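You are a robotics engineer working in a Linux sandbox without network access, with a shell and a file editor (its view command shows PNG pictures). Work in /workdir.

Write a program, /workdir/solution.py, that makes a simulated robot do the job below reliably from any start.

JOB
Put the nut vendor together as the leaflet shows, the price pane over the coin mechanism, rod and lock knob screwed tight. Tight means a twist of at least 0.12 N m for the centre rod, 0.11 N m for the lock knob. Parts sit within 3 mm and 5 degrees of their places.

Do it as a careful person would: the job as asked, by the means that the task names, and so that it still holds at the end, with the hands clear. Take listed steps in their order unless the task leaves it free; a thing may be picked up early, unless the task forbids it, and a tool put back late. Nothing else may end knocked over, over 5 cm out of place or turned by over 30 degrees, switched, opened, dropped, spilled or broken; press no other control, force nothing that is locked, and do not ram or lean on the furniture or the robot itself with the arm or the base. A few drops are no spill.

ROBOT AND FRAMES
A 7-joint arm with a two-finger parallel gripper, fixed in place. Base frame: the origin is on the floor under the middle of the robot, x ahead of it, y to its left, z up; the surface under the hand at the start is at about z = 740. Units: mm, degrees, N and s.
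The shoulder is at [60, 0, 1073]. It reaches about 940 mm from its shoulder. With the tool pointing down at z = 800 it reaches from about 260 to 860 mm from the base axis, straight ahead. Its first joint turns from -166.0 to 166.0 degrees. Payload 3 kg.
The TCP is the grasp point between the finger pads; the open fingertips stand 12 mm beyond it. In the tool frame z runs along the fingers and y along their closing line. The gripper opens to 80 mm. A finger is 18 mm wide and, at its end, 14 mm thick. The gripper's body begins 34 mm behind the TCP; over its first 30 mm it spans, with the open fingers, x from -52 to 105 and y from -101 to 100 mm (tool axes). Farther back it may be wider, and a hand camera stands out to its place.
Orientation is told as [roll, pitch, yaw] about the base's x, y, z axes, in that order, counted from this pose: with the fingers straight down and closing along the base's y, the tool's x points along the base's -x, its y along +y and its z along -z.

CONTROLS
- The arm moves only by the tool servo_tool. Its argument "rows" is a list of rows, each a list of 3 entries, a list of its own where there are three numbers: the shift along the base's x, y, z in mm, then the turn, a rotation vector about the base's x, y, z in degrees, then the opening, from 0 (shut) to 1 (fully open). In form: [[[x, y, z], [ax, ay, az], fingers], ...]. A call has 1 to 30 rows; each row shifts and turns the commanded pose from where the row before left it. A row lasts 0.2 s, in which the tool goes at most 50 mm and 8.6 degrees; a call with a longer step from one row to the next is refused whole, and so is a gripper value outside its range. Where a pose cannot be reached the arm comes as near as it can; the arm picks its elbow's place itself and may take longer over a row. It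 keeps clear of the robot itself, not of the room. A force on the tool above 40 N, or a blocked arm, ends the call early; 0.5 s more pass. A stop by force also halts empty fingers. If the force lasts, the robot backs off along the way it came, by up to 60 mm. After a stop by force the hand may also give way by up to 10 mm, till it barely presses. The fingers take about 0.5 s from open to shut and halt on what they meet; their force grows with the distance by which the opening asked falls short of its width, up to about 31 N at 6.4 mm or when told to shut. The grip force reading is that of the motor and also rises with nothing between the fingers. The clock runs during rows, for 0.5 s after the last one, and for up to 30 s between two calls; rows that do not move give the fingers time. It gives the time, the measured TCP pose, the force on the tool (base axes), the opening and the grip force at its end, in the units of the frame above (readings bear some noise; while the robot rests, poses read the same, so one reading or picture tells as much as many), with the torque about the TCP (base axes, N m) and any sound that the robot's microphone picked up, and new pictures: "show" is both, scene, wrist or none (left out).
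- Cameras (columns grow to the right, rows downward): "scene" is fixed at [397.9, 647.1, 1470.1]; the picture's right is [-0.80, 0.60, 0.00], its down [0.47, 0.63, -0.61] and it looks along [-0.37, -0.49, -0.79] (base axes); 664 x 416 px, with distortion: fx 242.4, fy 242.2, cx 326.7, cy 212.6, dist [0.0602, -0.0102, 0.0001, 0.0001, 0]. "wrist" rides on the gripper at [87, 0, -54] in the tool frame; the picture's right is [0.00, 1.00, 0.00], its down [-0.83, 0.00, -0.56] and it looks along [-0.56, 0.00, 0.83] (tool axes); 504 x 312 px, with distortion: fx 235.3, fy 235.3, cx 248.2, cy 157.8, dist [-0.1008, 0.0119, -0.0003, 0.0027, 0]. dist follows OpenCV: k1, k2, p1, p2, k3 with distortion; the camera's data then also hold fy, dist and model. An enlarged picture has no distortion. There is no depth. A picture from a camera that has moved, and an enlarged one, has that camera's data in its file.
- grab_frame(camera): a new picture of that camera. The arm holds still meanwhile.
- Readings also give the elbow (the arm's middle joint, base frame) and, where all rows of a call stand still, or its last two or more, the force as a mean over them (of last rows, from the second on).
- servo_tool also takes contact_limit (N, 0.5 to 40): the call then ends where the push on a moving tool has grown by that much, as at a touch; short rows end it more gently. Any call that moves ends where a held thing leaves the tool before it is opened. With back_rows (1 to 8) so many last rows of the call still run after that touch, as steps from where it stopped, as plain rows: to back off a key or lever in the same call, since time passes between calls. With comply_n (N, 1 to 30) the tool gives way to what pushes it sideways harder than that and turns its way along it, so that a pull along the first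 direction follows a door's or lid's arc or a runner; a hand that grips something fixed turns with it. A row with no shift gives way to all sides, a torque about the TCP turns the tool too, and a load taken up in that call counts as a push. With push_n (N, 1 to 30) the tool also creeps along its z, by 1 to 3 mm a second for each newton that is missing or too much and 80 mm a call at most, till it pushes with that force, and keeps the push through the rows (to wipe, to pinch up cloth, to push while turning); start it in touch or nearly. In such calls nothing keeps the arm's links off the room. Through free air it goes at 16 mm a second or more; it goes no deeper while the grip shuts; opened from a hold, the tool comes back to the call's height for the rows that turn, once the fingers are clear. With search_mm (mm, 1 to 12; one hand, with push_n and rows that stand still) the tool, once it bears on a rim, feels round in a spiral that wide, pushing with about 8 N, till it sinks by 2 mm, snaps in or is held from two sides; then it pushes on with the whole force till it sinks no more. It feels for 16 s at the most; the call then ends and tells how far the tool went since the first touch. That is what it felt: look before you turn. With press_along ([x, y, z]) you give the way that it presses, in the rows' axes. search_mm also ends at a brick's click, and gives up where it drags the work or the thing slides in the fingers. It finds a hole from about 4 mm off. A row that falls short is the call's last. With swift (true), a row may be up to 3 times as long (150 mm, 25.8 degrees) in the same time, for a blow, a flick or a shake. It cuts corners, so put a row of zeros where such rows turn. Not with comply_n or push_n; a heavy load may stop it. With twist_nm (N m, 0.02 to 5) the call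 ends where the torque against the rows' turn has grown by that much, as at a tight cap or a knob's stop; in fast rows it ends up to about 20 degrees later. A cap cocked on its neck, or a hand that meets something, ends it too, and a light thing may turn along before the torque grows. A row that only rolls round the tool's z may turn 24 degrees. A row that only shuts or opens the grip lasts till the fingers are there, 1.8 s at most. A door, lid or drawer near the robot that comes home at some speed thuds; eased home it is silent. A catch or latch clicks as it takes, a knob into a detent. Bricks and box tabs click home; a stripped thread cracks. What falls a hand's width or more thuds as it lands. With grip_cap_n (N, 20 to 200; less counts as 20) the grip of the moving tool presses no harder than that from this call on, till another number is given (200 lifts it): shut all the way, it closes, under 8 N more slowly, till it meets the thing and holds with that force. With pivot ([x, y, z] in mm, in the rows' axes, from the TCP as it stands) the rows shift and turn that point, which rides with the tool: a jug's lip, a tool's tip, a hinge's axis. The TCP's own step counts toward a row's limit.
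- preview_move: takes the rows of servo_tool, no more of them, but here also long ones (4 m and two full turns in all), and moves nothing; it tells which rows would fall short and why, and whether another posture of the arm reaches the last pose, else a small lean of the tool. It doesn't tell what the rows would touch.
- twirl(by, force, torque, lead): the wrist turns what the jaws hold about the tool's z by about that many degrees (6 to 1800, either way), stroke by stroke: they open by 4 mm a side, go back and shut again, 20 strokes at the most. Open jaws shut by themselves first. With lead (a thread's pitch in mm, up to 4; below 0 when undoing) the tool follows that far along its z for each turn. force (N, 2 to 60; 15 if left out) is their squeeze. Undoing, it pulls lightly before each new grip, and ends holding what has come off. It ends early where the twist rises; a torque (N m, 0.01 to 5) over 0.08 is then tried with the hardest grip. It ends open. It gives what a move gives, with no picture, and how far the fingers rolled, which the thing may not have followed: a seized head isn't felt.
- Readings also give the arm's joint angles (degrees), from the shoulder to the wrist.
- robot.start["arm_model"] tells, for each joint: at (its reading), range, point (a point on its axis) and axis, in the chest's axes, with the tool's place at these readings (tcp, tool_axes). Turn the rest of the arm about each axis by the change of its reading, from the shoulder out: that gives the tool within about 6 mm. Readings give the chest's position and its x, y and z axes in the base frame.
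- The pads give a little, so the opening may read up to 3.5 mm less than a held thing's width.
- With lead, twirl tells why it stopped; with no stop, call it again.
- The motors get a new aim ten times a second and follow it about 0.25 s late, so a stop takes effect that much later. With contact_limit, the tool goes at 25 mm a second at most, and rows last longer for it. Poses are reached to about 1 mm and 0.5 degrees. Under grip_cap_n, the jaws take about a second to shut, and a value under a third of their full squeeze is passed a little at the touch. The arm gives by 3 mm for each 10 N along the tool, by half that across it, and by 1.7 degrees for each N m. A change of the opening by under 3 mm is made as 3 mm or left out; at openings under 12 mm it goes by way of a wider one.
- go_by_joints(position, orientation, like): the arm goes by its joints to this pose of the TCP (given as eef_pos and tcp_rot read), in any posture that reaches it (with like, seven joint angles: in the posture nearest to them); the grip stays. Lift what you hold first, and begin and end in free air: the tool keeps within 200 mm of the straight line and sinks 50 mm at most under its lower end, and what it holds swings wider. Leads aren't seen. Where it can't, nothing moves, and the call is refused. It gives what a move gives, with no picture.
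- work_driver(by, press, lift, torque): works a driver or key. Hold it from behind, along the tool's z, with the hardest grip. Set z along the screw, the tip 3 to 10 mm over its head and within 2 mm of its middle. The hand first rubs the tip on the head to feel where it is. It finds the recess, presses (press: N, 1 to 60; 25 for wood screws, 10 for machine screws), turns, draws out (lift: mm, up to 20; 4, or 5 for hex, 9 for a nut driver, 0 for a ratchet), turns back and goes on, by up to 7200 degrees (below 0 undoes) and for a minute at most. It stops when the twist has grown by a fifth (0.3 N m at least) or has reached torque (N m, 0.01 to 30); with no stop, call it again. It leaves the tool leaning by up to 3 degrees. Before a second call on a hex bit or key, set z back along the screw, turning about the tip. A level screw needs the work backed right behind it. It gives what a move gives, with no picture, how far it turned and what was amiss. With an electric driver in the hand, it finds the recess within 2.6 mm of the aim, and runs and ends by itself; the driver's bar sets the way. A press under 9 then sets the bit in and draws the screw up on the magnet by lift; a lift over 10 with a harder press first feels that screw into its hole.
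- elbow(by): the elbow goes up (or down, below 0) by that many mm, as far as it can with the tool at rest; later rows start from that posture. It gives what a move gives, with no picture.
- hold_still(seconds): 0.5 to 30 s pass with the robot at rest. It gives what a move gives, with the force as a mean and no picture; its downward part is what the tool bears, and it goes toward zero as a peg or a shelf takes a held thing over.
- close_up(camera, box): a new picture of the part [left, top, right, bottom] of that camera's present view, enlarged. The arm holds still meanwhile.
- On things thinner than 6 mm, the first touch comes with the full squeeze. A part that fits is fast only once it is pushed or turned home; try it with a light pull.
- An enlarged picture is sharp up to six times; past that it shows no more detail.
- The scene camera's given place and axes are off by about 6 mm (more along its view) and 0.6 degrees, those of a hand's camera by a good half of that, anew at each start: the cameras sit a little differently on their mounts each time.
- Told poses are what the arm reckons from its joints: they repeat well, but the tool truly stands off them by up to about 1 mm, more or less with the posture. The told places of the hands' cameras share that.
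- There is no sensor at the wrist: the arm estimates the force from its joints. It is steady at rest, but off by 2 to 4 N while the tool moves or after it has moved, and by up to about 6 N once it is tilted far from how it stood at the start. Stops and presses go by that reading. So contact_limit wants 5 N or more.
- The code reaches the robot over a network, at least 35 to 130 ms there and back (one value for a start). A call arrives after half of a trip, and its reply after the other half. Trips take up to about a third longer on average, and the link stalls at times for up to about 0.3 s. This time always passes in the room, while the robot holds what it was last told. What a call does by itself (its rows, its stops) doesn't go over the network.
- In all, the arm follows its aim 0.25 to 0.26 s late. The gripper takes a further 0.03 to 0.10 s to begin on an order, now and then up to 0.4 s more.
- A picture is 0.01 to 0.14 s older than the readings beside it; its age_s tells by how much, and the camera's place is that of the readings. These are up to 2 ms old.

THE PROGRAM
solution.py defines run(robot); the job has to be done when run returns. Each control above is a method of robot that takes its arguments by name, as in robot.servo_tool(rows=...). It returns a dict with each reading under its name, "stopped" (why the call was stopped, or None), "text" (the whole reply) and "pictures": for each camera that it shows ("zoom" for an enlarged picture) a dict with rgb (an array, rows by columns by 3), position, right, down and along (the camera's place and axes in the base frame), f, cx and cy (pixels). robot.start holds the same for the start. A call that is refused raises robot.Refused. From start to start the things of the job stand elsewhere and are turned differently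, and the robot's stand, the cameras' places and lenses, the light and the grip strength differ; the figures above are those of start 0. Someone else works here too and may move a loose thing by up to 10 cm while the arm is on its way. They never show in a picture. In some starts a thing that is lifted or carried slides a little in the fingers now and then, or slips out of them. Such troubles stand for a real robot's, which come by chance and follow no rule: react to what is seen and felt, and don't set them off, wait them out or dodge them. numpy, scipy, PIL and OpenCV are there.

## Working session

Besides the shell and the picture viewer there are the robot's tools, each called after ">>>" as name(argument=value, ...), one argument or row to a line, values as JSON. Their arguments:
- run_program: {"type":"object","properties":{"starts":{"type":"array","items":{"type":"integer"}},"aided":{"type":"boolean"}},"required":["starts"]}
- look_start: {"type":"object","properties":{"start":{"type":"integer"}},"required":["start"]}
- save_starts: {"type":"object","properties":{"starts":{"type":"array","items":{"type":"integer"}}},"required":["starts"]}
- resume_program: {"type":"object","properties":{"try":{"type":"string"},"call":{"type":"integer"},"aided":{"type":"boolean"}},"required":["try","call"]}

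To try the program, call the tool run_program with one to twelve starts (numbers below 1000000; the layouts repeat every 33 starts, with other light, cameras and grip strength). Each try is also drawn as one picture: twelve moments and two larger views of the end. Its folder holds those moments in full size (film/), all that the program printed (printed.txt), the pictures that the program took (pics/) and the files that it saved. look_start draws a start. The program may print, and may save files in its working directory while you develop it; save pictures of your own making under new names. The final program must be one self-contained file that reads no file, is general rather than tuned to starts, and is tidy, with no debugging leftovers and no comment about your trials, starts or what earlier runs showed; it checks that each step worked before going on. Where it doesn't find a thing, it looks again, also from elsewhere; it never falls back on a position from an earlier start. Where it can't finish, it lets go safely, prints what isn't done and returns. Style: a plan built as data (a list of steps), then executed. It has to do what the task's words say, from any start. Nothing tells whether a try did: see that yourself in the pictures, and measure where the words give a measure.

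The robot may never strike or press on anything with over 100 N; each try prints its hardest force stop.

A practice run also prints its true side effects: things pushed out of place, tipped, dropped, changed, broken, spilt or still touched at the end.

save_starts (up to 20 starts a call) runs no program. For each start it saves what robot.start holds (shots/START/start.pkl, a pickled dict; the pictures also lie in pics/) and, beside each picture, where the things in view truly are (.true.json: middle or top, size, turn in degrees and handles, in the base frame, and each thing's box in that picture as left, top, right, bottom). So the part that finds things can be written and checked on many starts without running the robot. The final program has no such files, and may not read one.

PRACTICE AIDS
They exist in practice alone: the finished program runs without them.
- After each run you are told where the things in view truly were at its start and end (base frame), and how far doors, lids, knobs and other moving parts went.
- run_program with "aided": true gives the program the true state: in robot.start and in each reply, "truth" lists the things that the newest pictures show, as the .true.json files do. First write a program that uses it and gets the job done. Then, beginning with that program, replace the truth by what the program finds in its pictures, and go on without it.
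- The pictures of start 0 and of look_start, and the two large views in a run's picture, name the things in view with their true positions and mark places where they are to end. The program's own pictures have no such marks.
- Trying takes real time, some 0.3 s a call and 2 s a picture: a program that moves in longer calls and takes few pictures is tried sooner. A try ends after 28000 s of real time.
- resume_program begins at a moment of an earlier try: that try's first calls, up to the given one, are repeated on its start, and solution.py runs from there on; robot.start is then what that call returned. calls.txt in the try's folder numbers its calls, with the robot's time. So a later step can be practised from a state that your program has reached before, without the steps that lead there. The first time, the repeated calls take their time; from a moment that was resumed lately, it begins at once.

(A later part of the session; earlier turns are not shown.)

```bash
cd /workdir && cat tmp/slips.py | head -30; python tmp/slips.py 054 2>&1 | tail -40; echo ---; for d in runs/054_*; do echo "$d: left=$(grep -ciE 'left the|leaves|slipped|no longer' $d/calls.txt) thud=$(grep -ci thud $d/calls.txt) twirl=$(grep -c twirl $d/calls.txt)"; done; grep twirl runs/054_start300/calls.txt | cut -c1-300; grep -n "def screw" -A32 solution.py
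```

```text
import sys,re,os,glob
for d in sorted(sum((glob.glob(f'runs/{a}_start*') for a in sys.argv[1:]),[])):
  if not os.path.exists(d+'/arm.txt'): continue
  L=open(d+'/arm.txt').read().split('\n')
  last=None
  for i,l in enumerate(L):
    m=re.match(r'(\d+) ([\d.]+) (\S+) (\S+) (\d+) at\[(.*?)\].* w([\d.]+)',l)
    if not m: continue
    at=[float(x) for x in m[6].split(',')]
    if m[3] in('close_on/fingers','take/fingers'): last=(int(m[1]),float(m[2]),at,float(m[7]))
    if 'held thing left' in l:
        print(d[5:],m[1],m[3],'w',last[3],'dt',round(float(m[2])-last[1],1),'d',[round(a-b) for a,b in zip(at,last[2])],re.search(r'row \d+',l)[0],'of',m[5],l.split('left the')[1][:150])
---
runs/054_start300: left=0 thud=0 twirl=8
runs/054_start303: left=0 thud=0 twirl=4
runs/054_start306: left=0 thud=0 twirl=8
runs/054_start309: left=0 thud=0 twirl=8
runs/054_start312: left=0 thud=0 twirl=4
runs/054_start315: left=0 thud=0 twirl=8
runs/054_start318: left=0 thud=0 twirl=8
runs/054_start321: left=0 thud=0 twirl=8
runs/054_start324: left=0 thud=0 twirl=8
runs/054_start327: left=0 thud=0 twirl=8
runs/054_start330: left=0 thud=0 twirl=8
runs/054_start334: left=0 thud=0 twirl=8
260 506.2 s twirl
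261 570.5 s twirl
262 617.1 s twirl
263 628.5 s twirl
556 1232.0 s twirl
557 1294.2 s twirl
558 1319.7 s twirl
559 1331.9 s twirl
1991:    def screw(self, part, thread, target):
1992-        """Turns a part home till the twist has twice passed what counts as tight, then till the pads slide."""
1993-        arm, grip = self.arm, GRIPS[part.kind.name][0]
1994-        home = target._replace(seat=shifted(target.seat, -thread.depth * UP))
1995-        at = apply(target.pose, grip.at)
1996-        T = tool_pose(at, bearing(at) + 100)
1997-        arm.opening = grip.width + grip.spare
1998-        if not self.dip_to(shifted(T, HOVER * UP)) or arm.move(arm.corrected(T), 5, contact_limit=8):
1999-            raise Trouble(f"the fingers met something on the way to the {part.kind.name}")
2000-        stops = 0
2001-        for by in (1080, 1080, 540, 360, 360):
2002-            stops = stops + 1 if arm.twirl(by, thread.squeeze, 1.4 * thread.torque, PITCH) else 0
2003-            if stops == 2:
2004-                break
2005-        arm.roll(60 - twist(arm.aim))
2006-        arm.shift((apply(home.pose, grip.at)[2] + 2 - arm.at[2]) * UP, 2, contact_limit=8)
2007-        arm.fingers(0, grip_cap_n=thread.squeeze)
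2008-        gripped = abs(arm.width + 1 - grip.width) < 2.5
2009-        arm.roll(-70, 4)
2010-        arm.fingers(grip.width + grip.spare, grip_cap_n=200)
2011-        arm.shift(HOVER * UP, 5, contact_limit=10)
2012-        if not (self.sits(part, home) and gripped):
2013-            raise Trouble(f"the {part.kind.name} did not screw tight")
2014-
2015-    # ------------------------------------------------------------ making way
2016-
2017-    def set_aside(self, part, suits):
2018-        """Moves a part to a free place of the table that suits; False if there is none."""
2019-        others = self.others(part)
2020-        for place, yaw in itertools.product(self.free_places(part)[:40], range(0, part.kind.period or 1, 180)):
2021-            T = place @ pose(yaw=yaw)
2022-            if suits(T) and choose_grasp(part.kind, part.pose, T, 0, others):
2023-                return self.bring(part, Target(None, T, 0), [])
```

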